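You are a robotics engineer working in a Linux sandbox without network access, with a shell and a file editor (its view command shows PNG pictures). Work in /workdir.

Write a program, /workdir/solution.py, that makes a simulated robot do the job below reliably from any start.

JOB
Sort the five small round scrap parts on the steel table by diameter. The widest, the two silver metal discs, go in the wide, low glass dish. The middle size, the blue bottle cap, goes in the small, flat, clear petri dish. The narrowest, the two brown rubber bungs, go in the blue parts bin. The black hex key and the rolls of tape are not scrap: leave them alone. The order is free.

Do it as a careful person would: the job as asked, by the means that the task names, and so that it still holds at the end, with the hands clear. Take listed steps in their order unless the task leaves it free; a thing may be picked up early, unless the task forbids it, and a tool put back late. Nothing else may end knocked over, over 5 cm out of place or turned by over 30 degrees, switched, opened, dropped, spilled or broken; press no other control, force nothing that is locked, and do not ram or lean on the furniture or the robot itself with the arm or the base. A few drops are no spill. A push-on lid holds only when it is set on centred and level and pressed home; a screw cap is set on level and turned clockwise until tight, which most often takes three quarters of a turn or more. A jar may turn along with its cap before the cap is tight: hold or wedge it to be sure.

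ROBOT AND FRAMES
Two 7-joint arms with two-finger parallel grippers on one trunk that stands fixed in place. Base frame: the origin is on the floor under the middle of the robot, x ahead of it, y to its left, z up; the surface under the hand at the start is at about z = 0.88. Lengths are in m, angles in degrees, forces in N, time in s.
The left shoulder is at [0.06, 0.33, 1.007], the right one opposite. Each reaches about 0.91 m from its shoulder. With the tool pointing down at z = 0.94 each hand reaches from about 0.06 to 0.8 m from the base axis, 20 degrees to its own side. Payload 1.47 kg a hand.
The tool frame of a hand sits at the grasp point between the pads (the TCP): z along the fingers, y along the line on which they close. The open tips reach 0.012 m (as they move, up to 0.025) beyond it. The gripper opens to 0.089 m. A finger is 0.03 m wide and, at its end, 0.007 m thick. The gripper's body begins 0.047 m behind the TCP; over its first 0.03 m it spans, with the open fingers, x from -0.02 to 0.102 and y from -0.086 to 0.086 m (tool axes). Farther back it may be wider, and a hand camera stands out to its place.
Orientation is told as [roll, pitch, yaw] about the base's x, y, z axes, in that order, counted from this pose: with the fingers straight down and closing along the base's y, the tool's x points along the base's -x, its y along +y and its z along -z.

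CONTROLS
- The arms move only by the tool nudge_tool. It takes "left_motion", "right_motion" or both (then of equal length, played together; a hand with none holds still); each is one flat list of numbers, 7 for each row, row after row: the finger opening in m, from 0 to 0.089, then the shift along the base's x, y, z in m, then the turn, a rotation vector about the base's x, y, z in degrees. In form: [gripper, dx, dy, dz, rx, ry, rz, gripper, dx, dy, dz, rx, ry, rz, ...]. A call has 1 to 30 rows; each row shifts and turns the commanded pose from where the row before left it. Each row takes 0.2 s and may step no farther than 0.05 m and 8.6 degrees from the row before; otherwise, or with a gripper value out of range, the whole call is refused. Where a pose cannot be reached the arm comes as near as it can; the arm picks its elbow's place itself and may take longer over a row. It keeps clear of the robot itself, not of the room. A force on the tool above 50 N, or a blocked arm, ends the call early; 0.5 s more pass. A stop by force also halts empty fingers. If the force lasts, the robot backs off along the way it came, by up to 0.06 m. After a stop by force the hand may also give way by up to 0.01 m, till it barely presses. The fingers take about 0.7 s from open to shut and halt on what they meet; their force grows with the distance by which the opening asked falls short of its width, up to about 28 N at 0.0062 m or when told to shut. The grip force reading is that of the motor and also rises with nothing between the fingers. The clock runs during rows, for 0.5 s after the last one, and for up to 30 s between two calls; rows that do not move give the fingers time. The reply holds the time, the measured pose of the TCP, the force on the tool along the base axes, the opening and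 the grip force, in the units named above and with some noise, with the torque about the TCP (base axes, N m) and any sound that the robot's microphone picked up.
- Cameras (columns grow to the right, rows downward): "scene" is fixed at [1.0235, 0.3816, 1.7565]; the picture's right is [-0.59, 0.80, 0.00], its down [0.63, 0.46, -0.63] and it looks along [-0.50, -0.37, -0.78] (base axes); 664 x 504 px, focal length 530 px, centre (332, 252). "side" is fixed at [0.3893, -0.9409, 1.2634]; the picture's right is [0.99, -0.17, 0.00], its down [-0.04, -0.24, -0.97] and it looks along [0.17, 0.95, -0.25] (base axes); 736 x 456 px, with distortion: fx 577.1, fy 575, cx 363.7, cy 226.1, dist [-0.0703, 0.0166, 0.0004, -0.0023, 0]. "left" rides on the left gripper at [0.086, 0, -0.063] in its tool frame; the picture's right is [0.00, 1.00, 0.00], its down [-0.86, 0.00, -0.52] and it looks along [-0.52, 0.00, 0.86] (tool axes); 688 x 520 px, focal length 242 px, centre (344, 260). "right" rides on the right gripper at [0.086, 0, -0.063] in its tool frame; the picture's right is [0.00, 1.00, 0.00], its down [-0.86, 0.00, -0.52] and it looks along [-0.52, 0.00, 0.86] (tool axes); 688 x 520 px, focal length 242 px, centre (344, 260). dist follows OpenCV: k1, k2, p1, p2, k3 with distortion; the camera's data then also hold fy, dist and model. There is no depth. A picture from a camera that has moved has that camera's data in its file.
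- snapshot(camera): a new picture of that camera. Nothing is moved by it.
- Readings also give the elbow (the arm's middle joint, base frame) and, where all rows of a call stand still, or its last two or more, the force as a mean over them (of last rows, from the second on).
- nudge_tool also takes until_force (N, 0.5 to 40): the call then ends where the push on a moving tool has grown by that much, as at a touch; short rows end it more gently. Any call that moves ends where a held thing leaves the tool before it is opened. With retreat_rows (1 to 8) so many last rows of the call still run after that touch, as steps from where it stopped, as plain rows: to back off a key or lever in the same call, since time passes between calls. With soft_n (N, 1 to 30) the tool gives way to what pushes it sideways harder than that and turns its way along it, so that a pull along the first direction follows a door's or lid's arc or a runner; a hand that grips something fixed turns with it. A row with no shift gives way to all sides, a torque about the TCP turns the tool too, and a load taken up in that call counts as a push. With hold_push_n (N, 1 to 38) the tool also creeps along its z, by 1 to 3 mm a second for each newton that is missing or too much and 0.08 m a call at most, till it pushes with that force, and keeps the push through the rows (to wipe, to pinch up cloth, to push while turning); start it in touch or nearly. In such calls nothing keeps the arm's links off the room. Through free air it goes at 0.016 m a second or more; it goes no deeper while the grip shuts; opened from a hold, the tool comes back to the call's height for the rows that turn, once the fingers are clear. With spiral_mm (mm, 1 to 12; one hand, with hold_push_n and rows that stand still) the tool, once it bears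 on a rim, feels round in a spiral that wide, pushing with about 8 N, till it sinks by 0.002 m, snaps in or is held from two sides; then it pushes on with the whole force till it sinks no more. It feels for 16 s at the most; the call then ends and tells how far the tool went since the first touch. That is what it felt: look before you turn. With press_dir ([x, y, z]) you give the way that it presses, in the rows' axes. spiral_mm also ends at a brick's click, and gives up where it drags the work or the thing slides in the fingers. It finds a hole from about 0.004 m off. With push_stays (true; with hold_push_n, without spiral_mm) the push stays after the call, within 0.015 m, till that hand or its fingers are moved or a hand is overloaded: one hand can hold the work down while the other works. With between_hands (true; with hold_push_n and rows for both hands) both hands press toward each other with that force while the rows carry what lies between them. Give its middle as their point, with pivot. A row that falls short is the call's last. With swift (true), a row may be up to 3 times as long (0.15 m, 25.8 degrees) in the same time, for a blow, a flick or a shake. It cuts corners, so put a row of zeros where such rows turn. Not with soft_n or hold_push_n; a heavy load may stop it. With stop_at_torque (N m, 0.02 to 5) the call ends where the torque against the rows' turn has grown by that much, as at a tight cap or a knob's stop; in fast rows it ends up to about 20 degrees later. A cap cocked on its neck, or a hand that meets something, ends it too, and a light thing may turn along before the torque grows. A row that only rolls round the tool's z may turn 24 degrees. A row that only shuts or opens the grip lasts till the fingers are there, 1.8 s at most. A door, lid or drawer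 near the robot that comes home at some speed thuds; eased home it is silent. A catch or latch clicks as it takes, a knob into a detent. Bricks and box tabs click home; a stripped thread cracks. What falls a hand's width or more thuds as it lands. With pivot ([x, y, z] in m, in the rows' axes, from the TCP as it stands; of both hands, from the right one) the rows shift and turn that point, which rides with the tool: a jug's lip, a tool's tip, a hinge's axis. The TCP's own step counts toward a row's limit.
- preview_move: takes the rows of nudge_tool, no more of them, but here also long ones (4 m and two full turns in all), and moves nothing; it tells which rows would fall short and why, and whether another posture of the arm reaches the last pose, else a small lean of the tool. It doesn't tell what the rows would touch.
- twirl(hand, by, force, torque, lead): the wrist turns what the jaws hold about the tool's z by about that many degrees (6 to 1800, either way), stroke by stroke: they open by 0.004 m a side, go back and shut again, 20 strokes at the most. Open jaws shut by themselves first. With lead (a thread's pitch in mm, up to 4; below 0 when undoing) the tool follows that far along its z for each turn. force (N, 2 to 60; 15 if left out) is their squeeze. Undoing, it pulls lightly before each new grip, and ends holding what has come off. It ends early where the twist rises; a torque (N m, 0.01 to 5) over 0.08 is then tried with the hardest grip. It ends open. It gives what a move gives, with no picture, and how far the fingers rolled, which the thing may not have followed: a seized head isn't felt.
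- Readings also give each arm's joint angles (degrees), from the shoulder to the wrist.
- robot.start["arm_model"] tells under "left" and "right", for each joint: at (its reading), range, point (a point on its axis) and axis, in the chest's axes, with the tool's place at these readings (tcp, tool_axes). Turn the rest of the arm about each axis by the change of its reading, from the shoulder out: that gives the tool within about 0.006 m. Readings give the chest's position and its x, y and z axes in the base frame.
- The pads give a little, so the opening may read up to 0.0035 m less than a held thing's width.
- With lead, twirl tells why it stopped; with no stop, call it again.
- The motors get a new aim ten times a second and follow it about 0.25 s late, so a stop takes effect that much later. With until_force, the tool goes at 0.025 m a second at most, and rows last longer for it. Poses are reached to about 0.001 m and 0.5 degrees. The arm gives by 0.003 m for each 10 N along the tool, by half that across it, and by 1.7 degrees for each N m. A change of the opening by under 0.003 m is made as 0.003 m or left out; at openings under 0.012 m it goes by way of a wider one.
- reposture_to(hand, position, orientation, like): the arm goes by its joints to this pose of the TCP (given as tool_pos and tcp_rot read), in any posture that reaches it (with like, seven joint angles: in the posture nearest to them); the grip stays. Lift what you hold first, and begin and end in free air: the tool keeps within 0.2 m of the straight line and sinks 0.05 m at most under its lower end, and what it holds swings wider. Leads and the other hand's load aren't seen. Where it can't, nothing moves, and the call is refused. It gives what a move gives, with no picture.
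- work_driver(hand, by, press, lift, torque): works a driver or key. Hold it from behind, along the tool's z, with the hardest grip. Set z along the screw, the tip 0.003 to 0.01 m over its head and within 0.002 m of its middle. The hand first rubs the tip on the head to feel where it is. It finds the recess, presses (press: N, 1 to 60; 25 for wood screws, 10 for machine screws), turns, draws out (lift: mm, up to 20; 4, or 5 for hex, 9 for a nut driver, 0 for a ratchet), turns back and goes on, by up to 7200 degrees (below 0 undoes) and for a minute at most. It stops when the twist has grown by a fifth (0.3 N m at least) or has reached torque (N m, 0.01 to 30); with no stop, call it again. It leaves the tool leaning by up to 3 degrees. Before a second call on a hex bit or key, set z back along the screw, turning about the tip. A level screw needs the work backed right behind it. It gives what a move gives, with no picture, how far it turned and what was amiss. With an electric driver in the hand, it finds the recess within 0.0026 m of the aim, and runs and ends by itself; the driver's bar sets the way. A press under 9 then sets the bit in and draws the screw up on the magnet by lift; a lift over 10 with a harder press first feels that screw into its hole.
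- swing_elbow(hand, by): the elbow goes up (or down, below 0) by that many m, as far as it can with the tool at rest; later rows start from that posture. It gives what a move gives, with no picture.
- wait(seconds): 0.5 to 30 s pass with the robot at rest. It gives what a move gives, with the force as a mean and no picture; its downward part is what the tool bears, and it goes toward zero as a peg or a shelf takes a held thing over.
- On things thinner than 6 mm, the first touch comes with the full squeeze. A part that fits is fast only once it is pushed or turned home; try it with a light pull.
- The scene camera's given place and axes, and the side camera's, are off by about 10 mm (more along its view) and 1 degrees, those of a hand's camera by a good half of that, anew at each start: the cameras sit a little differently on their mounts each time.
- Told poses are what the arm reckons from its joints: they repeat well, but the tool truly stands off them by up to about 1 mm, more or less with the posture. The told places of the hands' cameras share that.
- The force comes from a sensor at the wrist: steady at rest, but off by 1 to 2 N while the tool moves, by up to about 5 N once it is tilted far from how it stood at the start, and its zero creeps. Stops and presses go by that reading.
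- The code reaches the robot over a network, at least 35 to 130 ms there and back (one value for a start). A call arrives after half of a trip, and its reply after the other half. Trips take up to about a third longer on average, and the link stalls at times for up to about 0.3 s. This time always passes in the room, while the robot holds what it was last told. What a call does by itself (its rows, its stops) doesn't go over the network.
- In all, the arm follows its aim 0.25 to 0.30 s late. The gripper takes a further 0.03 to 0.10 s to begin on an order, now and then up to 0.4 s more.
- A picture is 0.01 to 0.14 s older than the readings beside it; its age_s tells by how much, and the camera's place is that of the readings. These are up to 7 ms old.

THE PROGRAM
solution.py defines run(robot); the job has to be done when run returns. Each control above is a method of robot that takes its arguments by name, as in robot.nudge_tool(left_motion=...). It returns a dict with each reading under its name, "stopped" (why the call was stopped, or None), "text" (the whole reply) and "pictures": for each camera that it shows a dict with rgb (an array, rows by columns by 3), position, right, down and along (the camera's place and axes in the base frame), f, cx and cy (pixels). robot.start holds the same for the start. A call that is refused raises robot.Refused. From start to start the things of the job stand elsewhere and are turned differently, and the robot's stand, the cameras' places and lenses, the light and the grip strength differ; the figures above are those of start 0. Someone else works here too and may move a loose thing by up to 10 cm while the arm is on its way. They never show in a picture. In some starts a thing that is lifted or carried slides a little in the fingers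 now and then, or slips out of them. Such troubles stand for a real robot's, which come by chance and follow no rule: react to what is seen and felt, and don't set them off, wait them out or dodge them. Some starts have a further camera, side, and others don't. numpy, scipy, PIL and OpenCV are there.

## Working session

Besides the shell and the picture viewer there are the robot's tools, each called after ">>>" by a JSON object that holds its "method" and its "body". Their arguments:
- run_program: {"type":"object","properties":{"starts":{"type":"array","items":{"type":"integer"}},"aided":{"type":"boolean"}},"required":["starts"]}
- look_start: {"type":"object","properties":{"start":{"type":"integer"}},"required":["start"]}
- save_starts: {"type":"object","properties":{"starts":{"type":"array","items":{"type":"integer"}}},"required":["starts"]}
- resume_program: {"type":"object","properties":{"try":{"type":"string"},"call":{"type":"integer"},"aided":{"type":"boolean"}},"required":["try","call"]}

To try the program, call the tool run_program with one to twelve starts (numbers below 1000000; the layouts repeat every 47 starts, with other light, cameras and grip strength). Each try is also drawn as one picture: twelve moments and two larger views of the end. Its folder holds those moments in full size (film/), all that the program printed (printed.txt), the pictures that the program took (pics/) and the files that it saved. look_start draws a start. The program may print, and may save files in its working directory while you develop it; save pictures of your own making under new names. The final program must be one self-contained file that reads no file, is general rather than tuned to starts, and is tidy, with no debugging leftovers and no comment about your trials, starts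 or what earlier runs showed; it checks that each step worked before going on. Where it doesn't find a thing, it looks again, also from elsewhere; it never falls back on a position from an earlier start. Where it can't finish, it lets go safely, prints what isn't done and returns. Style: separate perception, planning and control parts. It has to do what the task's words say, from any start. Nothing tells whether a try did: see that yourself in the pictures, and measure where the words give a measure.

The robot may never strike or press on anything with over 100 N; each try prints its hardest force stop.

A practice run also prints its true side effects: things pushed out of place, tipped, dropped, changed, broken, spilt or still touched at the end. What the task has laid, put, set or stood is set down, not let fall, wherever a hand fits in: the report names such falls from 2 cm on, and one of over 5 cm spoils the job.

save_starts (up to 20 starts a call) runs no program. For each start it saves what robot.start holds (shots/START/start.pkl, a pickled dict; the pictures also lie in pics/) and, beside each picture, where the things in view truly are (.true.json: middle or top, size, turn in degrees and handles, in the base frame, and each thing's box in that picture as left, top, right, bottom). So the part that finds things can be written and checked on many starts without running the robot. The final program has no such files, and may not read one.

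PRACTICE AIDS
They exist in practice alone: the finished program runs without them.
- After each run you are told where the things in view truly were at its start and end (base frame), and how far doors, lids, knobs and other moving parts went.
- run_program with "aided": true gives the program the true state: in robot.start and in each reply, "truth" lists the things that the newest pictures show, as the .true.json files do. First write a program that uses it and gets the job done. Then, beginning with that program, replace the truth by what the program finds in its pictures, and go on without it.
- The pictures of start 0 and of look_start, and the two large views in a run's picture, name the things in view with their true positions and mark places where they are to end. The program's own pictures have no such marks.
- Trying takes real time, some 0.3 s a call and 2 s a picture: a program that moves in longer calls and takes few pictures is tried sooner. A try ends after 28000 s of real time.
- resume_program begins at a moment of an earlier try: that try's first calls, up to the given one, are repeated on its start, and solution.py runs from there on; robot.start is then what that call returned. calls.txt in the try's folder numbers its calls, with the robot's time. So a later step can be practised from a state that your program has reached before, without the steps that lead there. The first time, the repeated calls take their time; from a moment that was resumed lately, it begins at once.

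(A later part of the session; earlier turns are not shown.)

```bash
cd /workdir/dev; cat src/00_base.py; cat src/30_control.py
```

```text
"""Sorts five round scrap parts by diameter: discs to the glass dish, cap to the petri dish, bungs to the bin.

The program has three parts. Perception fits the known shapes to the pictures, keeps the cameras
calibrated and maps the clutter. Planning finds grasps, places and collision-free routes for the
whole arm. Control moves the hands, and checks every step by sight and by feel.

Lengths are in metres and angles in radians, except in the calls to the robot.
"""
import itertools
from collections import Counter
from dataclasses import dataclass, field, replace
from functools import partial

import cv2
import numpy as np
from scipy import ndimage
from scipy.optimize import least_squares
from scipy.spatial import Delaunay, cKDTree
from scipy.spatial.transform import Rotation

# ======================================================================================
# The job, and the shapes of the things and of the robot
# ======================================================================================

TABLE = 0.88
UP = np.array([0.0, 0.0, 1.0])
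SIDES = ("left", "right")
DEG = np.pi / 180

HOME = {"disc": "dish", "cap": "petri", "bung": "bin"}
COUNT = {"bin": 1, "cap": 1, "bung": 2, "dish": 1, "disc": 2, "petri": 1}

# Round things as circles (radius, height above the foot), from the foot upward.
RINGS = {
    "bung": ((0.0195, 0.0), (0.0145, 0.031)),
    "cap": ((0.0235, 0.0), (0.0235, 0.026)),
    "disc": ((0.0275, 0.0), (0.0275, 0.003), (0.024, 0.006), (0.012, 0.006), (0.012, 0.020)),
    "petri": ((0.044, 0.0), (0.044, 0.014)),
    "dish": ((0.098, 0.0), (0.100, 0.085)),
}
# The angles from the vertical at which a part's axis can come to rest.
REST_TILTS = {"bung": (0.0, 99 * DEG, np.pi), "cap": (0.0, np.pi / 2), "disc": (0.0, 132 * DEG, np.pi)}
WALL = {"petri": 0.003, "dish": 0.005, "bin": 0.005}
FLOOR = 0.004   # of the containers
BIN_HALF = np.array([0.075, 0.1175])   # the low front is at the bin's own -y
BIN_HEIGHT, BIN_LIP, BIN_POST, BIN_LEDGE = 0.125, 0.065, 0.012, 0.014


def rotation_z(angle):
    return Rotation.from_rotvec(np.multiply.outer(angle, UP)).as_matrix()


def wrap(angle):
    return (angle + np.pi) % (2 * np.pi) - np.pi


def box_distance(points, centre, half):
    excess = np.array([np.abs(p - c) - h for p, c, h in zip(np.moveaxis(points, -1, 0), centre, half)])
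    return np.sqrt(np.sum(np.maximum(excess, 0) ** 2, axis=0)) + np.minimum(excess.max(0), 0)


def chain(a, b, radius, spacing):
    """Spheres (x, y, z, radius) along a line."""
    count = int(np.linalg.norm(np.subtract(b, a)) / spacing) + 2
    return [(*point, radius) for point in np.linspace(a, b, count)]


def carry_spheres(spheres, position, rotation):
    """Spheres given in a moving frame, at each of a batch of places of that frame."""
    centres = spheres[:, :3] @ np.swapaxes(rotation, -1, -2) + position[..., None, :]
    return np.concatenate([centres, np.broadcast_to(spheres[:, 3:], centres.shape[:-1] + (1,))], -1)


def height_of(kind):
    return BIN_HEIGHT if kind == "bin" else RINGS[kind][-1][1]


def radius_of(kind):
    return np.hypot(*BIN_HALF) if kind == "bin" else max(radius for radius, _ in RINGS[kind])


def depth_below_centre(kind, axis_z):
    """How far a round thing reaches below its centre when its axis has this vertical component."""
    across = np.sqrt(np.maximum(1 - np.square(axis_z), 0))
    return np.max([r * across - (h - height_of(kind) / 2) * axis_z for r, h in RINGS[kind]], axis=0)


@dataclass(eq=False)
class Thing:
    """A part or a container. `tilt` is the angle of its axis from the vertical, toward `yaw`."""
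    kind: str
    xy: np.ndarray
    yaw: float = 0.0
    tilt: float = 0.0
    floor: float = TABLE

    @property
    def axis(self):
        return rotation_z(self.yaw) @ [np.sin(self.tilt), 0.0, np.cos(self.tilt)]

    @property
    def centre(self):
        depth = BIN_HEIGHT / 2 if self.kind == "bin" else depth_below_centre(self.kind, np.cos(self.tilt))
        return np.array([*self.xy, self.floor + depth])

    def local(self, points):
        """Points in the frame of the thing's foot, turned by its yaw."""
        return (points - [*self.xy, self.floor]) @ rotation_z(self.yaw)

    def inset(self, xy):
        """How far points lie within a container's walls, seen from above (below zero: outside)."""
        offset = (xy - self.xy) @ rotation_z(self.yaw)[:2, :2]
        if self.kind == "bin":
            return -box_distance(offset, (0, 0), BIN_HALF) - WALL["bin"]
        return radius_of(self.kind) - np.linalg.norm(offset, axis=-1) - WALL[self.kind]

    def footprint_distance(self, xy):
        """How far points lie outside the thing, seen from above."""
        if self.kind in WALL:
            return -self.inset(xy) - WALL[self.kind]
        return np.linalg.norm(xy - self.xy, axis=-1) - radius_of(self.kind)

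    def resembles(self, other):
        return (self.kind == other.kind and self.tilt == other.tilt and np.linalg.norm(self.xy - other.xy) < 0.006
                and abs(wrap(self.yaw - other.yaw)) < 10 * DEG)

    def contents(self, things):
        return [thing for thing in things if thing.kind in HOME and self.inset(thing.xy) > 0]

    def distance(self, points):
        """Distance from points to a part's body or to a container's walls."""
        p, height = self.local(points), height_of(self.kind)
        if self.kind == "bin":
            (w, l), t = BIN_HALF, WALL["bin"] / 2
            p[..., 0] = np.abs(p[..., 0])
            walls = (((w - t, 0, 0), (t, l, height)),
                     ((0, l - t, 0), (w, t, height)),
                     ((0, t - l, 0), (w, t, BIN_LIP)),
                     ((w, t - l, 0), (BIN_POST, t, height)),
                     ((0, l - BIN_LEDGE / 2, height - 0.015), (w, BIN_LEDGE / 2, 0.008)))
            return np.min([box_distance(p, centre, half) for centre, half in walls], axis=0)
        radial, radius = np.linalg.norm(p[..., :2], axis=-1), radius_of(self.kind)
        if self.kind in WALL:
            half = WALL[self.kind] / 2
            return box_distance(np.stack([radial, p[..., 2]], -1), (radius - half, 0), (half, height))
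        if self.tilt:
            return np.linalg.norm(points - self.centre, axis=-1) - np.hypot(radius, height / 2)
        return box_distance(np.stack([radial, p[..., 2]], -1), (0, 0), (radius, height))

    def contains(self, points):
        """Which points lie well inside the body or the walls."""
        inside = (points[..., 2] < self.floor + height_of(self.kind)) & (self.footprint_distance(points[..., :2]) < 0)
        inside[inside] = self.distance(points[inside]) < -0.0012
        return inside


OPEN = 0.089
FINGER_HALF_WIDTH = 0.015
CAMERA_MOUNT = np.array([0.086, 0.0, -0.063])
CAMERA_ALONG = np.array([-0.52, 0.0, 0.854])


def finger_swing(gap):
    """Angle of the fingers' parallel links from the tool's axis."""
    return np.arcsin((0.0355 - (OPEN - gap) / 2) / 0.055)


def tip_reach(gap):
    """How far the fingertips stand beyond the TCP."""
    return 0.055 * np.cos(finger_swing(gap)) - 0.030


def hand_spheres(gap):
    """The gripper with its camera as spheres in the tool frame."""
    tip, swing = tip_reach(gap), finger_swing(gap) + 27.4 * DEG
    spheres = [(0.093, 0, -0.084, 0.021), (0, 0, -0.082, 0.027), (0, 0, -0.108, 0.032), (0, 0, -0.135, 0.037),
               (0, 0, -0.165, 0.041), *chain((0.04, 0, -0.12), (0.072, 0, -0.098), 0.009, 0.02)]
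    for s in (-1, 1):
        root = (0, s * (gap / 2 + 0.012), tip - 0.047)
        knuckle = (0, s * (0.035 + 0.047 * np.sin(swing)), -0.091 + 0.047 * np.cos(swing))
        for x, back in itertools.product((-0.0105, 0, 0.0105), (0.005, 0.014, 0.024, 0.034)):
            radius = 0.005 if back < 0.02 else 0.0065
            spheres.append((x, s * (gap / 2 + radius - 0.0005), tip - back, radius))
        spheres += [(x, *root[1:], 0.012) for x in (-0.005, 0.005)]
        spheres += chain(root, knuckle, 0.010, 0.02)[1:] + chain(knuckle, (0, s * 0.035, -0.091), 0.010, 0.02)[1:-1]
        spheres += [(0, s * 0.022, -0.082, 0.027), (0, s * 0.02, -0.108, 0.032), (0, s * 0.043, -0.17, 0.014)]
        spheres += [(-0.046, s * 0.007, z, 0.014) for z in (-0.094, -0.112)]
        for x in (-1, 1):
            spheres += chain((x * 0.011, s * 0.039, -0.058), (x * 0.023, s * 0.034, -0.14), 0.013, 0.021)
            spheres.append((x * 0.011, s * 0.014, -0.058, 0.013))
    return np.array(spheres)


# The left arm's links as capsules (joint that moves it, ends, radius), from the shoulder with all
# joints at zero. The right arm is its mirror image.
LINKS = (
    (1, (0, 0, 0), (0, -0.075, 0), 0.050), (1, (0, -0.075, 0), (0, -0.07, 0.11), 0.047),
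    (1, (0, -0.07, 0.11), (0, 0, 0.11), 0.047), (1, (0, 0, 0.11), (0, 0, 0.19), 0.045),
    (2, (0, 0, 0.19), (0.0525, -0.028, 0.293), 0.045), (2, (0.0525, -0.028, 0.293), (0.0525, 0.068, 0.293), 0.044),
    (3, (0.0525, 0.068, 0.293), (-0.025, 0.06, 0.408), 0.043), (3, (-0.025, 0.06, 0.408), (-0.025, 0, 0.408), 0.045),
    (3, (0.03, 0.05, 0.33), (-0.025, 0, 0.408), 0.040), (3, (-0.025, 0, 0.408), (-0.025, 0, 0.51), 0.043),
    (4, (-0.025, 0, 0.51), (-0.025, 0.048, 0.58), 0.039), (4, (-0.025, 0.048, 0.58), (-0.025, 0.05, 0.6355), 0.041),
    (4, (-0.025, 0, 0.51), (-0.025, 0.02, 0.6355), 0.038),
    (5, (-0.025, -0.022, 0.6355), (-0.101, -0.003, 0.615), 0.042),
    (5, (-0.025, -0.022, 0.6355), (-0.101, -0.003, 0.68), 0.041), (5, (-0.101, 0, 0.615), (-0.101, 0, 0.71), 0.041),
)


# ======================================================================================
# Control
# ======================================================================================

TRAVEL_STEP, NEAR_STEP, SLIDE_STEP, TOUCH_STEP = 0.035, 0.015, 0.008, 0.0015   # shift per row
TURN_STEP = 7 * DEG
MAX_ROWS = 30
TOUCH_FORCE, SLIDE_FORCE = 5.0, 20.0
# The gap under a bung let go in the bin, above which the bin is drawn closer first, try by try.
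GENTLE_DROPS = (0.015, 0.015, 0.04, 0.04, 0.04)
MAX_TRIES = 5
MAST = np.array([*chain((0, 0, 0.75), (0, 0, 1.5), 0.03, 0.04), (0, 0, 1.55, 0.07)])


class Trouble(Exception):
    """A step did not work; the job goes on from a fresh look."""


class Hand:
    """The moves and the readings of one arm."""

    def __init__(self, robot, readings, side):
        self.robot, self.readings, self.side = robot, readings, side
        self.arm = Arm(robot.start, side)
        self.opening = OPEN
        self.load = None
        self.way_out = None   # poses that lead back out of a tight spot
        self.bumps = []
        self.resting = False
        self.resting_body = self.body()   # where the arm is whenever the other one works

    @property
    def posture(self):
        return np.radians(self.readings[f"{self.side}_joint angles"])

    @property
    def gap(self):
        return self.readings[f"{self.side}_finger_gap"]

    @property
    def pose(self):
        turn = Rotation.from_euler("xyz", self.readings[f"{self.side}_tcp_rot"], degrees=True).as_matrix()
        return self.arm.pose(np.array(self.readings[f"{self.side}_tool_pos"]), turn * [-1, 1, -1], self.posture)

    def spheres(self, *gaps):
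        """The hand and its load in the tool frame, with the fingers as they are and at further gaps."""
        shapes = [hand_spheres(np.clip(gap, 0, OPEN)) for gap in (self.gap, *gaps)]
        return np.unique(np.vstack(shapes + ([self.load.spheres()] if self.load else [])), axis=0)

    def body(self):
        """The whole arm as spheres in the base frame."""
        pose = self.pose
        return np.vstack([self.arm.links(self.posture[None])[0],
                          carry_spheres(self.spheres(), pose[:3], self.arm.rotation(pose))])

    def call(self, control, **arguments):
        """Calls the robot, and tells why it stopped early if it did."""
        try:
            reply = control(**arguments)
        except self.robot.Refused as refusal:
            raise Trouble(f"the {self.side} arm refused: {refusal}") from None
        self.readings.update(reply)
        self.resting = False
        return reply["stopped"]

    def rows(self, start, end, step):
        for count in itertools.count(1 + int(abs(end[ROLL] - start[ROLL]) / (3 * TURN_STEP))):
            poses = np.linspace(start, end, count + 1)
            rotations = Rotation.from_matrix(self.arm.rotation(poses))
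            shifts, turns = np.diff(poses[:, :3], axis=0), (rotations[1:] * rotations[:-1].inv()).as_rotvec()
            if np.linalg.norm(shifts[0]) <= step and np.linalg.norm(turns, axis=1).max() <= TURN_STEP:
                return np.column_stack([np.full(count, self.opening), shifts, np.degrees(turns)])

    def move(self, corners, step, **options):
        """Moves through poses without a halt, and tells why it stopped early if it did."""
        corners = [self.pose, *corners]
        rows = np.vstack([self.rows(a, b, step) for a, b in zip(corners, corners[1:])])
        for batch in np.array_split(rows, 1 + (len(rows) - 1) // MAX_ROWS):
            stopped = self.call(self.robot.nudge_tool, **{f"{self.side}_motion": batch.ravel().tolist()}, **options)
            if stopped:
                return stopped
        return None

    def travel(self, corners, step=TRAVEL_STEP):
        """Goes from pose to pose through free air, and checks the arrival and the load at each."""
        for corner in corners:
            start = self.pose
            if path_progress(np.array([start, corner]))[-1] > 0.002:
                stopped = self.move([corner], step)
                self.check_load()
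                if stopped:
                    self.back_off(start)
                if stopped or np.linalg.norm(self.pose[:3] - corner[:3]) > 0.015:
                    raise Trouble(f"the {self.side} arm didn't arrive: {stopped or 'out of reach'}")

    def back_off(self, start):
        """Notes where the arm ran into something, and goes back a little the way it came."""
        self.bumps.append(self.arm.links(self.posture[None])[0])
        share = min(0.12 / path_progress(np.array([start, self.pose]))[-1], 1)
        self.move([self.pose + share * (start - self.pose)], NEAR_STEP)

    def swing(self, postures):
        """Swings the elbow by the joints, in steps small enough for the tool to stay put."""
        for q, position, axes in zip(postures, *self.arm.tool(postures)[:2]):
            orientation = Rotation.from_matrix(axes * [-1, 1, -1]).as_euler("xyz", degrees=True)
            stopped = self.call(self.robot.reposture_to, hand=self.side, position=position.tolist(),
                                orientation=orientation.tolist(), like=np.degrees(q).tolist())
            self.check_load()
            if stopped or np.abs(self.posture - q).max() > 25 * DEG:
                raise Trouble(f"the {self.side} arm didn't take its new posture")

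    def follow(self, route):
        self.travel(route.before)
        if len(route.swing):
            self.swing(route.swing[1::2])
            self.travel(route.after)
< truncated lines 325-383 >
...---- looking

    def look(self, cameras, pictures=None):
        """Takes pictures, and returns the things that they confirm."""
        pictures = pictures or {name: self.robot.snapshot(camera=name)["pictures"][name] for name in cameras}
        return self.world.observe(pictures, self.body(), [hand.load.kind for hand in self.hands if hand.load])

    def look_closely(self, xy, *hands):
        """Brings a hand's camera over a place, and returns the things that it confirms."""
        for hand in hands or [hand for hand in self.hands if hand.load] or self.nearest_hands(xy):
            self.make_room(hand)
            planner = self.planner(hand)
            route = planner.route(planner.views(xy, hand.spheres()), hand.spheres())
            if route:
                hand.follow(route)
                return self.look([hand.side])
        return []

    def search(self, kinds):
        """Looks for missing things of these kinds, with all cameras and then closely, place by place."""
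        if self.world.missing(kinds):
            self.look(self.cameras)
        for xy in self.world.places_to_search(kinds):
            if not self.world.missing(kinds):
                break
            self.look_closely(xy)

    def verify(self, thing, *hands):
        """Makes sure of a thing by a close look."""
        if thing not in self.look_closely(thing.xy, *hands):
            self.world.dismiss(thing)
            raise Trouble(f"the {thing.kind} isn't where it was")
        return True

    def find(self, kind):
        self.search([kind])
        if self.world.missing([kind]):
            raise Trouble(f"the {kind} can't be seen")
        return self.world.of_kind(kind)[0]

    # ---- getting about

    def planner(self, hand, *ignored):
        others = np.vstack([MAST] + [other.resting_body for other in self.hands if other is not hand])
        room = Room(self.first_body, self.shoulders, self.world.area())
        obstacles = Obstacles(self.world.things, self.world.clutter, room, others, hand.bumps).without(*ignored)
        return Planner(hand.arm, obstacles, hand.pose, hand.posture)

    def rest(self, hand):
        if not hand.resting:
            planner, spheres = self.planner(hand), hand.spheres()
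            route = planner.route(planner.rests(self.world.middle(), spheres), spheres)
            if not route:
                raise Trouble(f"the {hand.side} arm has no free way up")
            hand.follow(route)
            hand.resting, hand.resting_body = True, hand.body()

    def make_room(self, hand):
        for other in self.hands:
            if other is not hand:
                self.rest(other)

    def go_to_hover(self, hand, goals, *touched):
        """Takes the hand to the hover of one of the goals, from where it may touch the given things."""
        if goals:
            goals = [goal for goal in goals if goal.gap == goals[0].gap]
            spheres = hand.spheres(goals[0].gap)
            entering = spheres if hand.load else hand_spheres(goals[0].gap)
            entry_cost = partial(self.planner(hand, *touched).approach_cost, spheres=entering)
            route = self.planner(hand).route(goals, spheres, entry_cost)
            if route:
                hand.follow(route)
                return route.goal, entering
        raise Trouble(f"the {hand.side} arm has no free way there")

    def arrive(self, hand, thing, find_goals, *touched):
        """Takes the hand over a thing, and returns a goal that fits the thing as it is seen from there."""
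        self.make_room(hand)
        verified = False
        for _ in range(5):
            before = replace(thing)
            goal, entering = self.go_to_hover(hand, find_goals(self.planner(hand, *touched)), *touched)
            if not hand.load:
                hand.grip(goal.gap)
            if thing not in self.look([hand.side]) and not verified:
                verified = self.verify(thing, hand)
                continue
            shift = thing.xy - before.xy
            turn = abs(wrap(thing.yaw - before.yaw)) if thing.kind == "bin" or thing.tilt else 0.0
            goal = goal.shifted(shift)
            if np.linalg.norm(hand.pose[:3] - goal.hover[:3]) < 0.015 and turn < 6 * DEG and thing.tilt == before.tilt:
                if self.planner(hand, *touched).approach_cost(hand.posture[None], [goal], entering)[0] < BLOCKED:
                    return goal
        raise Trouble(f"no steady way to the {thing.kind}")

    # ---- handling

    def take(self, hand, part, pitch):
        pitches = (pitch - 3 * DEG, pitch + 3 * DEG)
        goal = self.arrive(hand, part, lambda planner: planner.grasps(part, pitches) or planner.grasps(part), part)
        load = self.planner(hand).load(part, goal)
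        if hand.enter(goal) > 0.006:
            raise Trouble(f"the fingers met something above the {part.kind}")
        hand.grip(0.0)
        if not 0.75 * load.width < hand.gap < 1.15 * load.width + 0.002:
            width = hand.gap
            hand.grip(min(max(goal.gap, width + 0.01), OPEN))
            raise Trouble(f"the fingers closed to {1000 * width:.0f} mm on the {part.kind}")
        hand.load = load
        self.world.forget(part)
        hand.withdraw()

    def set_down(self, hand, goal, floor):
        """Lowers the load till it touches, lets go, and looks whether it is there."""
        if hand.enter(goal, press=0.0 if goal.drop else 0.004) + goal.drop > max(goal.drop + 0.004, 0.015):
            hand.withdraw()
            raise Trouble(f"the {hand.load.kind} met something on the way down")
        pose, load = hand.pose, hand.load
        part = Thing(load.kind, (pose[:3] + hand.arm.rotation(pose) @ load.centre)[:2], floor=floor)
        hand.load = None
        hand.grip(max(goal.gap, hand.gap + 0.008))
        self.world.expect(part)
        hand.withdraw()
        if part not in self.look([hand.side]) and part not in self.look_closely(part.xy, hand):
            raise Trouble(f"the {part.kind} doesn't show where it was set down")

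    def put_home(self, hand):
        """Carries the load to its container; if that fails it looks about and tries again."""
        for remaining in (2, 1, 0):
            container = self.find(HOME[hand.load.kind])
            try:
                goal = self.arrive(hand, container, lambda planner: planner.places_in(hand.load, container))
                return self.set_down(hand, goal, TABLE + FLOOR)
            except Trouble:
                if not hand.load or not remaining:
                    raise

    def put_aside(self, hand, spot_cost=lambda xy: 0.0):
        """Sets the load down on free table."""
        self.make_room(hand)
        for _ in range(3):
            goals = self.planner(hand).spots(hand.load, self.world.area(), spot_cost)
            goal, entering = self.go_to_hover(hand, goals)
            self.look([hand.side])
            if self.planner(hand).approach_cost(hand.posture[None], [goal], entering)[0] < BLOCKED:
                return self.set_down(hand, goal, TABLE)
        raise Trouble("no free spot on the table")

    def slide_bin(self, hand, box, shift, turn):
        """Pinches the bin's rim and slides it over the table, with what is in it."""
        def target():
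            return replace(box, xy=box.xy + shift, yaw=box.yaw + turn)

        goal = self.arrive(hand, box, lambda planner: planner.bin_holds(box, target()))
        start, end, planner = replace(box), target(), self.planner(hand)
        if planner.slide_cost(box, end.xy[None], np.array([end.yaw]))[0] >= BLOCKED:
            raise Trouble("something is in the bin's way")
        if hand.enter(goal) > 0.008:
            raise Trouble("the fingers met the bin's rim")
        hand.grip(0.0)
        path = planner.slide_path(goal, start, end)
        hand.move(path[1:], SLIDE_STEP, until_force=SLIDE_FORCE)
        left = np.linalg.norm(hand.pose[:2] - path[-1, :2]) / (np.linalg.norm(path[0, :2] - path[-1, :2]) + 0.003)
        share = 1.0 if left < 0.05 else max(1 - left, 0.0)
        hand.way_out = planner.slid(hand.way_out, start, end, share)
        hand.grip(BIN_HOLD_GAP)
        self.world.expect_moved(box, share * shift, share * turn)
        hand.withdraw()
        self.look(self.cameras)
        self.bin_shift += box.xy - start.xy
        self.bin_turn += wrap(box.yaw - start.yaw)

    # ---- deciding

    def best_transfer(self, part, container):
        """The best way for one hand to take a part to a container, or None."""
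        options = []
        for hand in self.nearest_hands(container.xy):
            planner = self.planner(hand, part)
            if max(np.linalg.norm(hand.arm.shoulder[:2] - thing.xy) for thing in (part, container)) > 0.97:
                continue
            for pitches in (PITCHES, (18 * DEG, PITCHES[1]), (38 * DEG, PITCHES[1])):
                grasps = planner.grasps(part, pitches)
                if not grasps:
                    break
                places = planner.places_in(planner.load(part, grasps[0]), container)
                if places:
                    cost = grasps[0].cost + places[0].cost + 0.7 * hand.resting
                    options.append(Transfer(hand, grasps[0].final[PITCH], cost, places[0].drop))
                if places or part.kind == "bung":
                    break
            if options and options[-1].cost < 2.0:
                break
        return min(options, key=lambda option: option.cost, default=None)

    def hand_over(self, part, spot_cost):
        """Moves a part to a better spot on the table, with whichever hand can take it."""
        options = [(self.planner(hand, part).grasps(part), hand) for hand in self.hands]
        options = [(grasps[0], hand) for grasps, hand in options if grasps]
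        if not options:
            self.verify(part)
            raise Trouble(f"no hand can get at the {part.kind}")
        grasp, hand = min(options, key=lambda option: option[0].cost)
        self.take(hand, part, grasp.final[PITCH])
        self.put_aside(hand, spot_cost)

    def slide_to_any(self, box, targets, reversible=False):
        """Slides the bin to the first of the targets that a hand can manage, and tells whether there was one."""
        for target in targets:
            options = []
            for hand in self.hands:
                holds, back = self.planner(hand).bin_holds(box, target), self.planner(hand, box)
                back.obstacles.things.append(target)
                if holds and (not reversible or back.bin_holds(target, box)):
                    options.append((holds[0].cost + 0.7 * hand.resting, hand))
            if options:
                hand = min(options, key=lambda option: option[0])[1]
                self.slide_bin(hand, box, target.xy - box.xy, wrap(target.yaw - box.yaw))
                return True
        return False

    def draw_bin_closer(self, box):
        """Slides the bin to where a hand gets down into it, and tells whether it did."""
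        self.gentle_drops.pop(0)
        return self.slide_to_any(box, self.planner(self.hands[0]).bin_places_in_reach(box, self.shoulders), True)

    def bin_displaced(self):
        return bool(np.linalg.norm(self.bin_shift) > 0.025 or abs(self.bin_turn) > 12 * DEG)

    def put_bin_back(self):
        box = self.find("bin")
        places = self.planner(self.hands[0]).bin_places_near(box, box.xy - self.bin_shift, box.yaw - self.bin_turn)
        if not self.slide_to_any(box, places):
            raise Trouble("the bin can't be slid back")

    def sort(self, part):
        """Takes one step toward getting a part into its container."""
        container = self.find(HOME[part.kind])
        transfer = self.best_transfer(part, container)
        if part.kind == "bung" and self.gentle_drops and not self.bin_displaced():
            if (not transfer or transfer.drop > self.gentle_drops[0]) and self.draw_bin_closer(container):
                return
        if transfer:
            self.take(transfer.hand, part, transfer.pitch)
            self.put_home(transfer.hand)
        else:
            hand = self.nearest_hands(container.xy)[0]
            grasps = self.planner(hand, part).grasps(part)
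            if grasps and grasps[0].cost < 1.5:
                raise Trouble(f"there is no room for the {part.kind} in the {container.kind}")
            self.hand_over(part, lambda xy: 20 * np.maximum(np.linalg.norm(xy - hand.arm.shoulder[:2], axis=1) - 0.62, 0))

    def recover(self):
        """Frees the hands after a trouble and takes a fresh look."""
        for hand in self.hands:
            if not hand.load and hand.opening == 0:
                hand.grip(GRIPS["cap"][0])
            hand.withdraw()
            if not hand.resting:
                self.look([hand.side])
            if hand.load:
                self.put_aside(hand)
        self.survey()

    def survey(self):
        for hand in self.hands:
            self.rest(hand)
        self.look(self.cameras)

    def next_step(self, tries):
        """The next thing to do, as a name and an action, or None when nothing more can be done."""
        parts = [part for kind in ("cap", "disc", "bung") for part in self.world.of_kind(kind)]
        steps = [(part.kind, partial(self.sort, part)) for part in parts if not self.world.at_home(part)]
        steps += [(kind, partial(self.search, [kind])) for kind in self.world.missing(HOME)]
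        if self.bin_displaced() and not any(name == "bung" and tries[name] < MAX_TRIES * COUNT[name] for name, _ in steps):
            steps.append(("bin", self.put_bin_back))
        steps = [step for step in steps if tries[step[0]] < MAX_TRIES * COUNT[step[0]]]
        return min(steps, key=lambda step: tries[step[0]] // (2 * COUNT[step[0]]), default=None)

    def work(self):
        self.look(self.cameras, self.robot.start["pictures"])
        tries, surveyed = Counter(), False
        action = self.survey
        for _ in range(60):
            try:
                action()
            except Trouble as trouble:
                print(f"Trouble: {trouble}.")
                if action != self.recover:
                    action = self.recover
                    continue
            step = self.next_step(tries)
            if step:
                tries[step[0]] += 1
                action = step[1]
            elif action in (self.survey, self.recover):
                break
            else:
                action = self.survey

    def report(self):
        undone = [f"a {part.kind} is not in the {HOME[part.kind]}" for kind in HOME for part in self.world.of_kind(kind)
                  if not self.world.at_home(part)]
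        undone += [f"a {kind} wasn't found" for kind in self.world.missing(COUNT)]
        undone += ["the bin is not back in its place"] * self.bin_displaced()
        print("Not done: " + "; ".join(undone) + "." if undone else "All five parts are sorted.")


def run(robot):
    sorter = Sorter(robot)
    sorter.work()
    sorter.report()
```

```bash
cd /workdir/dev; sed -n 112,185p src/30_control.py
```

```text
                raise Trouble(f"the {self.side} arm didn't take its new posture")

    def follow(self, route):
        self.travel(route.before)
        if len(route.swing):
            self.swing(route.swing[1::2])
            self.travel(route.after)

    def grip(self, opening):
        if abs(opening - self.opening) > 0.002:
            self.opening = opening
            self.call(self.robot.nudge_tool, **{f"{self.side}_motion": [opening, 0, 0, 0, 0, 0, 0]})

    def check_load(self):
        if self.load and self.gap < 0.5 * min(self.load.width, GRIPS[self.load.kind][0]):
            kind, self.load = self.load.kind, None
            raise Trouble(f"the {kind} slipped out of the fingers")

    def enter(self, goal, press=0.0):
        """Goes down from a goal's hover, feeling for a touch, and tells how far above the goal it ends."""
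        hover, above, final = goal.approach()
        self.way_out = np.array([above, hover])
        near = final + 0.006 * np.eye(6)[Z] if press else final
        stopped = self.move([hover, above, near], NEAR_STEP, until_force=TOUCH_FORCE)
        if press and not stopped:
            self.move([final - press * np.eye(6)[Z]], TOUCH_STEP, until_force=TOUCH_FORCE)
        self.check_load()
        return self.pose[Z] - final[Z]

    def withdraw(self):
        """Goes back the way it entered, if it is still down there."""
        if self.way_out is not None:
            corners, self.way_out = self.way_out, None
            self.travel([corner for corner in corners if corner[Z] > self.pose[Z]], NEAR_STEP)


@dataclass
class Transfer:
    """Which hand is to carry a part, at what pitch it takes it, and how well that will go."""
    hand: Hand
    pitch: float
    cost: float
    drop: float


class Sorter:
    """Does the job part by part, with one arm at a time."""

    def __init__(self, robot):
        self.robot = robot
        readings = dict(robot.start)
        self.hands = [Hand(robot, readings, side) for side in SIDES]
        self.shoulders = np.array([hand.arm.shoulder for hand in self.hands])
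        self.first_body = self.body()
        self.cameras = list(robot.start["pictures"])
        self.world = World(robot.start["pictures"])
        self.bin_shift, self.bin_turn = np.zeros(2), 0.0   # how far the bin has been slid from its place
        self.gentle_drops = list(GENTLE_DROPS)

    def body(self):
        return np.vstack([hand.body() for hand in self.hands])

    def nearest_hands(self, xy):
        return sorted(self.hands, key=lambda hand: np.linalg.norm(hand.arm.shoulder[:2] - xy))

    # ---- looking

    def look(self, cameras, pictures=None):
        """Takes pictures, and returns the things that they confirm."""
        pictures = pictures or {name: self.robot.snapshot(camera=name)["pictures"][name] for name in cameras}
        return self.world.observe(pictures, self.body(), [hand.load.kind for hand in self.hands if hand.load])

    def look_closely(self, xy, *hands):
        """Brings a hand's camera over a place, and returns the things that it confirms."""
```

```bash
cd /workdir/dev; sed -n 1,360p src/20_planning.py
```

```text
# ======================================================================================
# Planning
# ======================================================================================
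#
# A tool pose is (x, y, z, roll, pitch, lean). Roll turns the camera's side away from the line
# from the shoulder, pitch tips the fingers toward the camera's side, lean tips them sideways.

X, Y, Z, ROLL, PITCH, LEAN = range(6)
FINGERS_DOWN = np.diag([1.0, -1.0, -1.0])
WRIST_BACK, WRIST_OFFSET = 0.247, 0.076   # from the TCP to the wrist's centre
WRIST_REACH = 0.6445                      # from the shoulder to there, with the elbow still bent
MIN_ELBOW = 34 * DEG
JOINT_MARGIN = 8 * DEG
MAX_ROLL = 155 * DEG

TOUCH_MARGIN, TOUCH_COMFORT = 0.003, 0.014    # hand to things, on a slow approach
LINK_MARGIN, LINK_COMFORT = 0.008, 0.035      # arm to things
TRAVEL_MARGIN, TRAVEL_COMFORT = 0.012, 0.030  # hand to things, on the way
SWING_MARGIN = 0.03                           # hand to things, while the elbow swings
LAST_STRETCH = 0.015                          # every approach ends with this much straight down
BLOCKED = 100.0                               # costs from here on mean "can't be done"


def tightness(clearance, margin, comfort):
    """Cost of a clearance: none when it is comfortable, BLOCKED when it is under the margin."""
    short = np.maximum(comfort - clearance, 0) / (comfort - margin)
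    return np.where(short > 1, BLOCKED + 10 * short, 3 * short ** 2)


class Arm:
    """Kinematics and body of one arm. Joint angles and poses come in batches."""

    def __init__(self, start, side):
        model, chest = start["arm_model"][side], np.array(start["chest axes"]).T
        origin = np.array(start["chest position"])
        self.side, self.mirror = side, 1 if side == "left" else -1
        self.limits = np.radians(model["range"])
        self.points = np.array(model["point"]) @ chest.T + origin
        self.axes = np.array(model["axis"]) @ chest.T
        self.axes /= np.linalg.norm(self.axes, axis=1, keepdims=True)
        turn, shift = (frame[0] for frame in self.frames(-np.radians([model["at"]])))
        self.points = np.einsum("jab,jb->ja", turn, self.points) + shift
        self.axes = np.einsum("jab,jb->ja", turn, self.axes)
        self.tcp = turn[6] @ (chest @ model["tcp"] + origin) + shift[6]
        self.tcp_axes = Rotation.from_matrix(turn[6] @ chest @ np.array(model["tool_axes"]).T).as_matrix()
        self.shoulder = self.points[0]
        links = [(joint, *sphere) for joint, a, b, radius in LINKS for sphere in chain(a, b, radius, 0.035)]
        self.link_joints = np.array([link[0] for link in links])
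        self.link_spheres = np.array([link[1:] for link in links]) * [1, self.mirror, 1, 1] + [*self.shoulder, 0]

    def frames(self, q):
        """Rotation and shift of everything beyond each joint."""
        turns, shifts = np.empty((len(q), 7, 3, 3)), np.empty((len(q), 7, 3))
        turn, shift = np.eye(3), np.zeros(3)
        for j, (axis, point) in enumerate(zip(self.axes, self.points)):
            cross, angle = np.cross(np.eye(3), axis), q[:, j, None, None]
            step = np.eye(3) + np.sin(angle) * cross + (1 - np.cos(angle)) * (cross @ cross)
            shift = shift + (turn @ (point - step @ point)[..., None])[..., 0]
            turn = turn @ step
            turns[:, j], shifts[:, j] = turn, shift
        return turns, shifts

    def tool(self, q):
        """TCP, tool axes and Jacobian."""
        turns, shifts = self.frames(q)
        position = turns[:, 6] @ self.tcp + shifts[:, 6]
        axes = np.einsum("njab,jb->nja", turns, self.axes)
        points = np.einsum("njab,jb->nja", turns, self.points) + shifts
        jacobian = np.concatenate([np.cross(axes, position[:, None] - points), axes], 2).transpose(0, 2, 1)
        return position, turns[:, 6] @ self.tcp_axes, jacobian

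    def links(self, q):
        """The links as spheres."""
        turns, shifts = (frame[:, self.link_joints] for frame in self.frames(q))
        centres = np.einsum("nsab,sb->nsa", turns, self.link_spheres[:, :3]) + shifts
        return np.concatenate([centres, np.broadcast_to(self.link_spheres[:, 3:], centres.shape[:2] + (1,))], 2)

    def elbow(self, q):
        turns, shifts = self.frames(q)
        return turns[:, 3] @ self.points[3] + shifts[:, 3]

    def bearing(self, position):
        return np.arctan2(position[..., Y] - self.shoulder[Y], position[..., X] - self.shoulder[X])

    def rotation(self, pose):
        angles = np.stack([self.bearing(pose) + pose[..., ROLL], -pose[..., PITCH], pose[..., LEAN]], -1)
        matrices = Rotation.from_euler("ZYX", angles.reshape(-1, 3)).as_matrix() @ FINGERS_DOWN
        return matrices.reshape(pose.shape[:-1] + (3, 3))

    def pose(self, position, rotation, q):
        yaw, pitch, lean = Rotation.from_matrix(rotation @ FINGERS_DOWN).as_euler("ZYX")
        last_joint = self.mirror * q[6]
        return np.array([*position, last_joint + wrap(yaw - self.bearing(position) - last_joint), -pitch, lean])

    def stretch(self, pose):
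        """The least distance from the shoulder at which the wrist can hold these poses."""
        along = self.rotation(pose)[..., 2]
        offset = self.shoulder - pose[..., :3] + WRIST_BACK * along
        axial = np.sum(offset * along, -1)
        return np.hypot(axial, np.linalg.norm(offset - axial[..., None] * along, axis=-1) - WRIST_OFFSET)

    def pulled_in(self, pose):
        """The pose, drawn toward the shoulder until it is in easy reach."""
        pose = pose.copy()
        inward = (self.shoulder - pose[:3])[:2] / np.linalg.norm((self.shoulder - pose[:3])[:2])
        for _ in range(4):
            wrist = pose[:3] - WRIST_BACK * self.rotation(pose)[:, 2]
            room = (self.shoulder - wrist)[:2] @ inward - 0.2
            pose[:2] += inward * max(min(1.1 * (self.stretch(pose) - WRIST_REACH + 0.015), room), 0)
        return pose

    def solve(self, q, pose, rounds):
        """Joint angles for poses by the least joint motion from q, and how far they miss."""
        rotation = self.rotation(pose)
        for remaining in range(rounds, -1, -1):
            position, axes, jacobian = self.tool(q)
            turn = Rotation.from_matrix(rotation @ axes.transpose(0, 2, 1)).as_rotvec()
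            error = np.concatenate([pose[..., :3] - position, turn], 1)
            if remaining:
                gram = jacobian @ jacobian.transpose(0, 2, 1) + 2e-5 * np.eye(6)
                step = (jacobian.transpose(0, 2, 1) @ np.linalg.solve(gram, error[..., None]))[..., 0]
                q = q + step * np.minimum(1, 0.3 / (np.abs(step).max(1, keepdims=True) + 1e-9))
                q[:, 3] = np.maximum(q[:, 3], MIN_ELBOW - 5 * DEG)
        return q, np.linalg.norm(error, axis=1)

    def follow(self, q, paths):
        """The postures the arm takes by itself along paths of poses, and where it can't follow."""
        postures, failed = [], []
        for poses in paths.transpose(1, 0, 2):
            q, miss = self.solve(q, poses, 3)
            postures.append(q)
            failed.append((miss > 0.003) | self.strained(q))
        return np.stack(postures, 1), np.stack(failed, 1)

    def swings(self, q, pose, direction):
        """The postures, step by step, as the elbow swings round with the tool at rest, and where it can't."""
        postures, failed = [], []
        heading = np.linalg.svd(self.tool(q)[2])[2][:, -1] * direction[:, None]
        for _ in range(12):
            free = np.linalg.svd(self.tool(q)[2])[2][:, -1]
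            heading = free * np.sign(np.sum(free * heading, axis=1, keepdims=True))
            q, miss = self.solve(q + 0.32 * heading, pose, 2)
            postures.append(q)
            failed.append((miss > 0.003) | self.strained(q))
        return np.stack(postures, 1), np.stack(failed, 1)

    def strained(self, q):
        room = np.minimum(q - self.limits[:, 0], self.limits[:, 1] - q).min(1)
        return (room < JOINT_MARGIN) | (q[:, 3] < MIN_ELBOW)

    def postures(self, pose, swivel):
        """Postures for poses, with the elbow swung out of the upright plane by about `swivel`."""
        bend = np.arccos(np.clip(self.stretch(pose) / 0.649, 0, 1))
        q = np.stack([-self.mirror * self.bearing(pose), 1.2 - bend, swivel, 0.4 + 2 * bend, -swivel,
                      np.full(len(pose), 1.0), self.mirror * pose[:, ROLL]], 1)
        return self.solve(q, pose, 18)[0]


class Room:
    """The space taken to be clear of furniture: over the job, where the arms began, and in between."""
    NORMALS = rotation_z(np.arange(0, 2 * np.pi, 12 * DEG))[:, :2, X]

    def __init__(self, first_body, shoulders, area):
        reaches = [first_body[:, :2] @ self.NORMALS.T + first_body[:, 3:],
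                   shoulders[:, :2] @ self.NORMALS.T + 0.105, area @ self.NORMALS.T + 0.14]
        self.limits = np.vstack(reaches).max(0)

    def trespass_cost(self, spheres):
        """Cost of each set of spheres sticking out into the unknown."""
        excess = np.max(spheres[..., :2] @ self.NORMALS.T + spheres[..., 3:] - self.limits, axis=(-1, -2))
        return 35 * np.maximum(excess, 0)


@dataclass
class Obstacles:
    """What one arm has to keep clear of. `bumps` holds its links as they stood whenever it ran into something."""
    things: list
    clutter: Clutter
    room: Room
    robot_spheres: np.ndarray
    bumps: list

    def __post_init__(self):
        self.robot = cKDTree(self.robot_spheres[:, :3])
        self.robot_radii = np.append(self.robot_spheres[:, 3], 0.0)

    def without(self, *things):
        return replace(self, things=[thing for thing in self.things if thing not in things])

    def clearance(self, spheres, table=True):
        """The least gap between any obstacle and each set of spheres."""
        points, radii = spheres[..., :3].reshape(-1, 3), spheres[..., 3].ravel()
        distance = self.clutter.distance(points)
        if table:
            distance = np.minimum(distance, points[:, Z] - TABLE)
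        for thing in self.things:
            near = np.flatnonzero(points[:, Z] - radii < thing.floor + height_of(thing.kind) + 0.06)
            near = near[np.abs(points[near, :2] - thing.xy).max(1) - radii[near] < radius_of(thing.kind) + 0.05]
            distance[near] = np.minimum(distance[near], thing.distance(points[near]))
        large = np.flatnonzero(radii > 0.02)
        gap, index = self.robot.query(points[large], distance_upper_bound=0.2)
        distance[large] = np.minimum(distance[large], gap - self.robot_radii[index] - 0.02)
        return (distance - radii).reshape(spheres.shape[:-1]).min(-1)


@dataclass
class Load:
    """A part as it sits in the fingers, in the tool frame."""
    kind: str
    centre: np.ndarray
    axis: np.ndarray
    width: float
    pitch: float

    def spheres(self):
        across = np.linalg.svd(self.axis[None])[2][1:]
        spheres = []
        for radius, height in RINGS[self.kind][::2 if self.kind == "disc" else 1]:
            level = np.clip(height, 0.004, height_of(self.kind) - 0.004) - height_of(self.kind) / 2
            for angle in np.arange(10) * np.pi / 5:
                rim = (radius - 0.004) * (np.cos(angle) * across[0] + np.sin(angle) * across[1])
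                spheres.append((*(self.centre + level * self.axis + rim), 0.005))
        return np.array(spheres)


@dataclass
class Goal:
    """A pose for the tool, the way in from the hover above it, and a posture that suits both."""
    final: np.ndarray
    hover: np.ndarray
    gap: float
    cost: float
    drop: float = 0.0
    posture: np.ndarray = None   # at the hover
    entry_cost: float = 0.0      # the share of the cost that is due to the way in

    def approach(self):
        """The corners of the way from the hover to the final pose."""
        above = self.final + min(LAST_STRETCH, self.hover[Z] - self.final[Z]) * np.eye(6)[Z]
        return np.array([self.hover, above, self.final])

    def shifted(self, xy):
        shift = np.array([*xy, 0, 0, 0, 0])
        return replace(self, final=self.final + shift, hover=self.hover + shift)


@dataclass
class Route:
    """Poses to pass through on the way to a goal's hover, perhaps with a swing of the elbow between."""
    goal: Goal
    cost: float
    before: np.ndarray
    swing: np.ndarray = ()   # postures for the last pose of `before`
    after: np.ndarray = ()


def path_progress(corners):
    """Distance along a path of poses, with turns counted by how far they move the hand."""
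    steps = np.linalg.norm(np.diff(corners, axis=0) * [1, 1, 1, 0.12, 0.2, 0.2], axis=1)
    return np.concatenate([[0], np.cumsum(steps + 1e-9)])


def resample(corners, count):
    progress = path_progress(corners)
    return np.stack([np.interp(np.linspace(0, progress[-1], count), progress, c) for c in corners.T], 1)


# How each upright part is taken: its width there, and the heights of the fingertips and of the grip.
GRIPS = {"disc": (0.024, 0.0085, 0.016), "cap": (0.047, 0.012, 0.019), "bung": (0.033, 0.011, 0.018)}
RELEASE = {"disc": 0.016, "cap": 0.008, "bung": 0.012}   # how much wider the fingers open to let go
SET_TILT = {"disc": 20 * DEG, "cap": 4 * DEG, "bung": 70 * DEG}   # how far a part may lean as it is set down
PITCHES = (-35 * DEG, 64 * DEG)
# Where the bin can be held: a wall's middle, its direction, and the usable length to either side.
BIN_HOLDS = np.array([(0.073, 0, np.pi / 2, 0.088), (-0.073, 0, np.pi / 2, 0.088), (0, 0.112, 0, 0.042)])
BIN_HOLD_GAP = 0.040


class Planner:
    """Finds goals and routes for one arm among the present obstacles."""

    def __init__(self, arm, obstacles, pose, posture):
        self.arm, self.obstacles, self.pose, self.posture = arm, obstacles, pose, posture
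        self.random = np.random.default_rng(0)

    # ---- clearances

    def hand_clearance(self, poses, spheres, table=True):
        return self.obstacles.clearance(carry_spheres(spheres, poses[..., :3], self.arm.rotation(poses)), table)

    def link_checks(self, postures):
        """The arm's clearance from the obstacles, from past bumps and from itself, and the cost of its trespass."""
        q = postures.reshape(-1, 7)
        links, upper = self.arm.links(q), self.arm.link_joints == 1
        hand = carry_spheres(np.array([(0, 0, 0, 0.05), (0, 0, -0.08, 0.08), (0.09, 0, -0.08, 0.02),
                                       (0, 0, -0.17, 0.05), (0, 0, -0.26, 0.05)]), *self.arm.tool(q)[:2])
        gaps = np.linalg.norm(hand[:, :, None, :3] - links[:, None, upper, :3], axis=-1)
        own = (gaps - hand[:, :, None, 3] - links[:, None, upper, 3]).min((1, 2))
        bumps = [np.linalg.norm(links - bump, axis=-1).max(1) - 0.05 for bump in self.obstacles.bumps]
        clearance = np.min([self.obstacles.clearance(links[:, ~upper]), own, *bumps], axis=0)
        trespass = self.obstacles.room.trespass_cost(np.concatenate([links[:, ~upper], hand], 1))
        return clearance.reshape(postures.shape[:-1]), trespass.reshape(postures.shape[:-1])

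    def link_cost(self, postures, margin=LINK_MARGIN):
        clearance, trespass = self.link_checks(postures)
        return tightness(clearance, margin, LINK_COMFORT) + trespass

    def approach_cost(self, postures, goals, spheres, backward=False):
        """Cost of the way between hovers and final poses from these postures, and the postures at its end."""
        paths = np.array([resample(goal.approach(), 14)[::-1 if backward else 1] for goal in goals])
        postures, failed = self.arm.follow(postures, paths)
        cost = self.link_cost(postures).max(1)
        cost += tightness(self.hand_clearance(paths, spheres, table=False).min(1), TOUCH_MARGIN, TOUCH_COMFORT)
        return cost + BLOCKED * failed.any(1), postures[:, -1]

    # ---- goals

    def search(self, realise, low, high, gap, spheres, rise, count, spreads=(0.08, 0.03)):
        """The best goals over a box of settings, by sampling and sampling again round the best.

        `realise` turns settings into final poses, costs and drops. The last setting slants the
        way in from the vertical (0) to the tool's axis (1).
        """
        low, high = np.array(low), np.array(high)
        settings = np.clip(self.random.uniform(low - 0.05 * (high - low), high, (count, len(low))), low, high)
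        for spread in (*spreads, 0):
            final, cost, drop = realise(settings)
            cost = cost + tightness(WRIST_REACH - self.arm.stretch(final), 0, 0.02) / 2
            cost += 0.1 * np.abs(final[:, ROLL] - self.pose[ROLL]) + 0.1 * final[:, ROLL] ** 2
            keep = np.argsort(cost)[:count // 3]
            touch = tightness(self.hand_clearance(final[keep], spheres, False), TOUCH_MARGIN, TOUCH_COMFORT)
            keep = keep[np.argsort(cost[keep] + touch)[:160]]
            hover, way_cost = self.hovers(final[keep], settings[keep, -1], drop[keep], spheres, rise)
            total = cost[keep] + way_cost
            order = self.varied(np.argsort(total), (settings[keep] - low) / (high - low + 1e-9), max(1.5 * spread, 0.03))
            best = keep[order]
            if spread:
                noise = self.random.normal(size=(40, len(best), len(low))) * spread * (high - low)
                noise[0] = 0
                settings = np.clip(settings[best] + noise, low, high).reshape(-1, len(low))
                count = len(settings)
        goals = [Goal(final[i], hover[k], gap, cost[i], drop[i]) for i, k in zip(best, order) if total[k] < BLOCKED]
        return self.with_postures(goals, spheres)

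    @staticmethod
    def varied(order, settings, spacing, count=24):
        """The first entries of `order`, leaving out those nearly alike an earlier one."""
        chosen = [order[0]]
        for index in order[1:]:
            if len(chosen) < count and np.abs(settings[index] - settings[chosen])[:, :-1].max(1).min() > spacing:
                chosen.append(index)
        return np.array(chosen)

    def hovers(self, final, slant, drop, spheres, rise):
        """The lowest free hover, at least `rise` above the floor's level, and the cost of the way down."""
        way = UP * (1 - slant[:, None]) - self.arm.rotation(final)[..., 2] * slant[:, None]
        way[:, :2] /= np.maximum(way[:, 2:], 0.4)
        heights = np.array([0, LAST_STRETCH, 0.03, 0.05, 0.07, 0.09, 0.11, 0.13, 0.15, 0.18, 0.21])
        poses = np.repeat(final[:, None], len(heights), 1)
```

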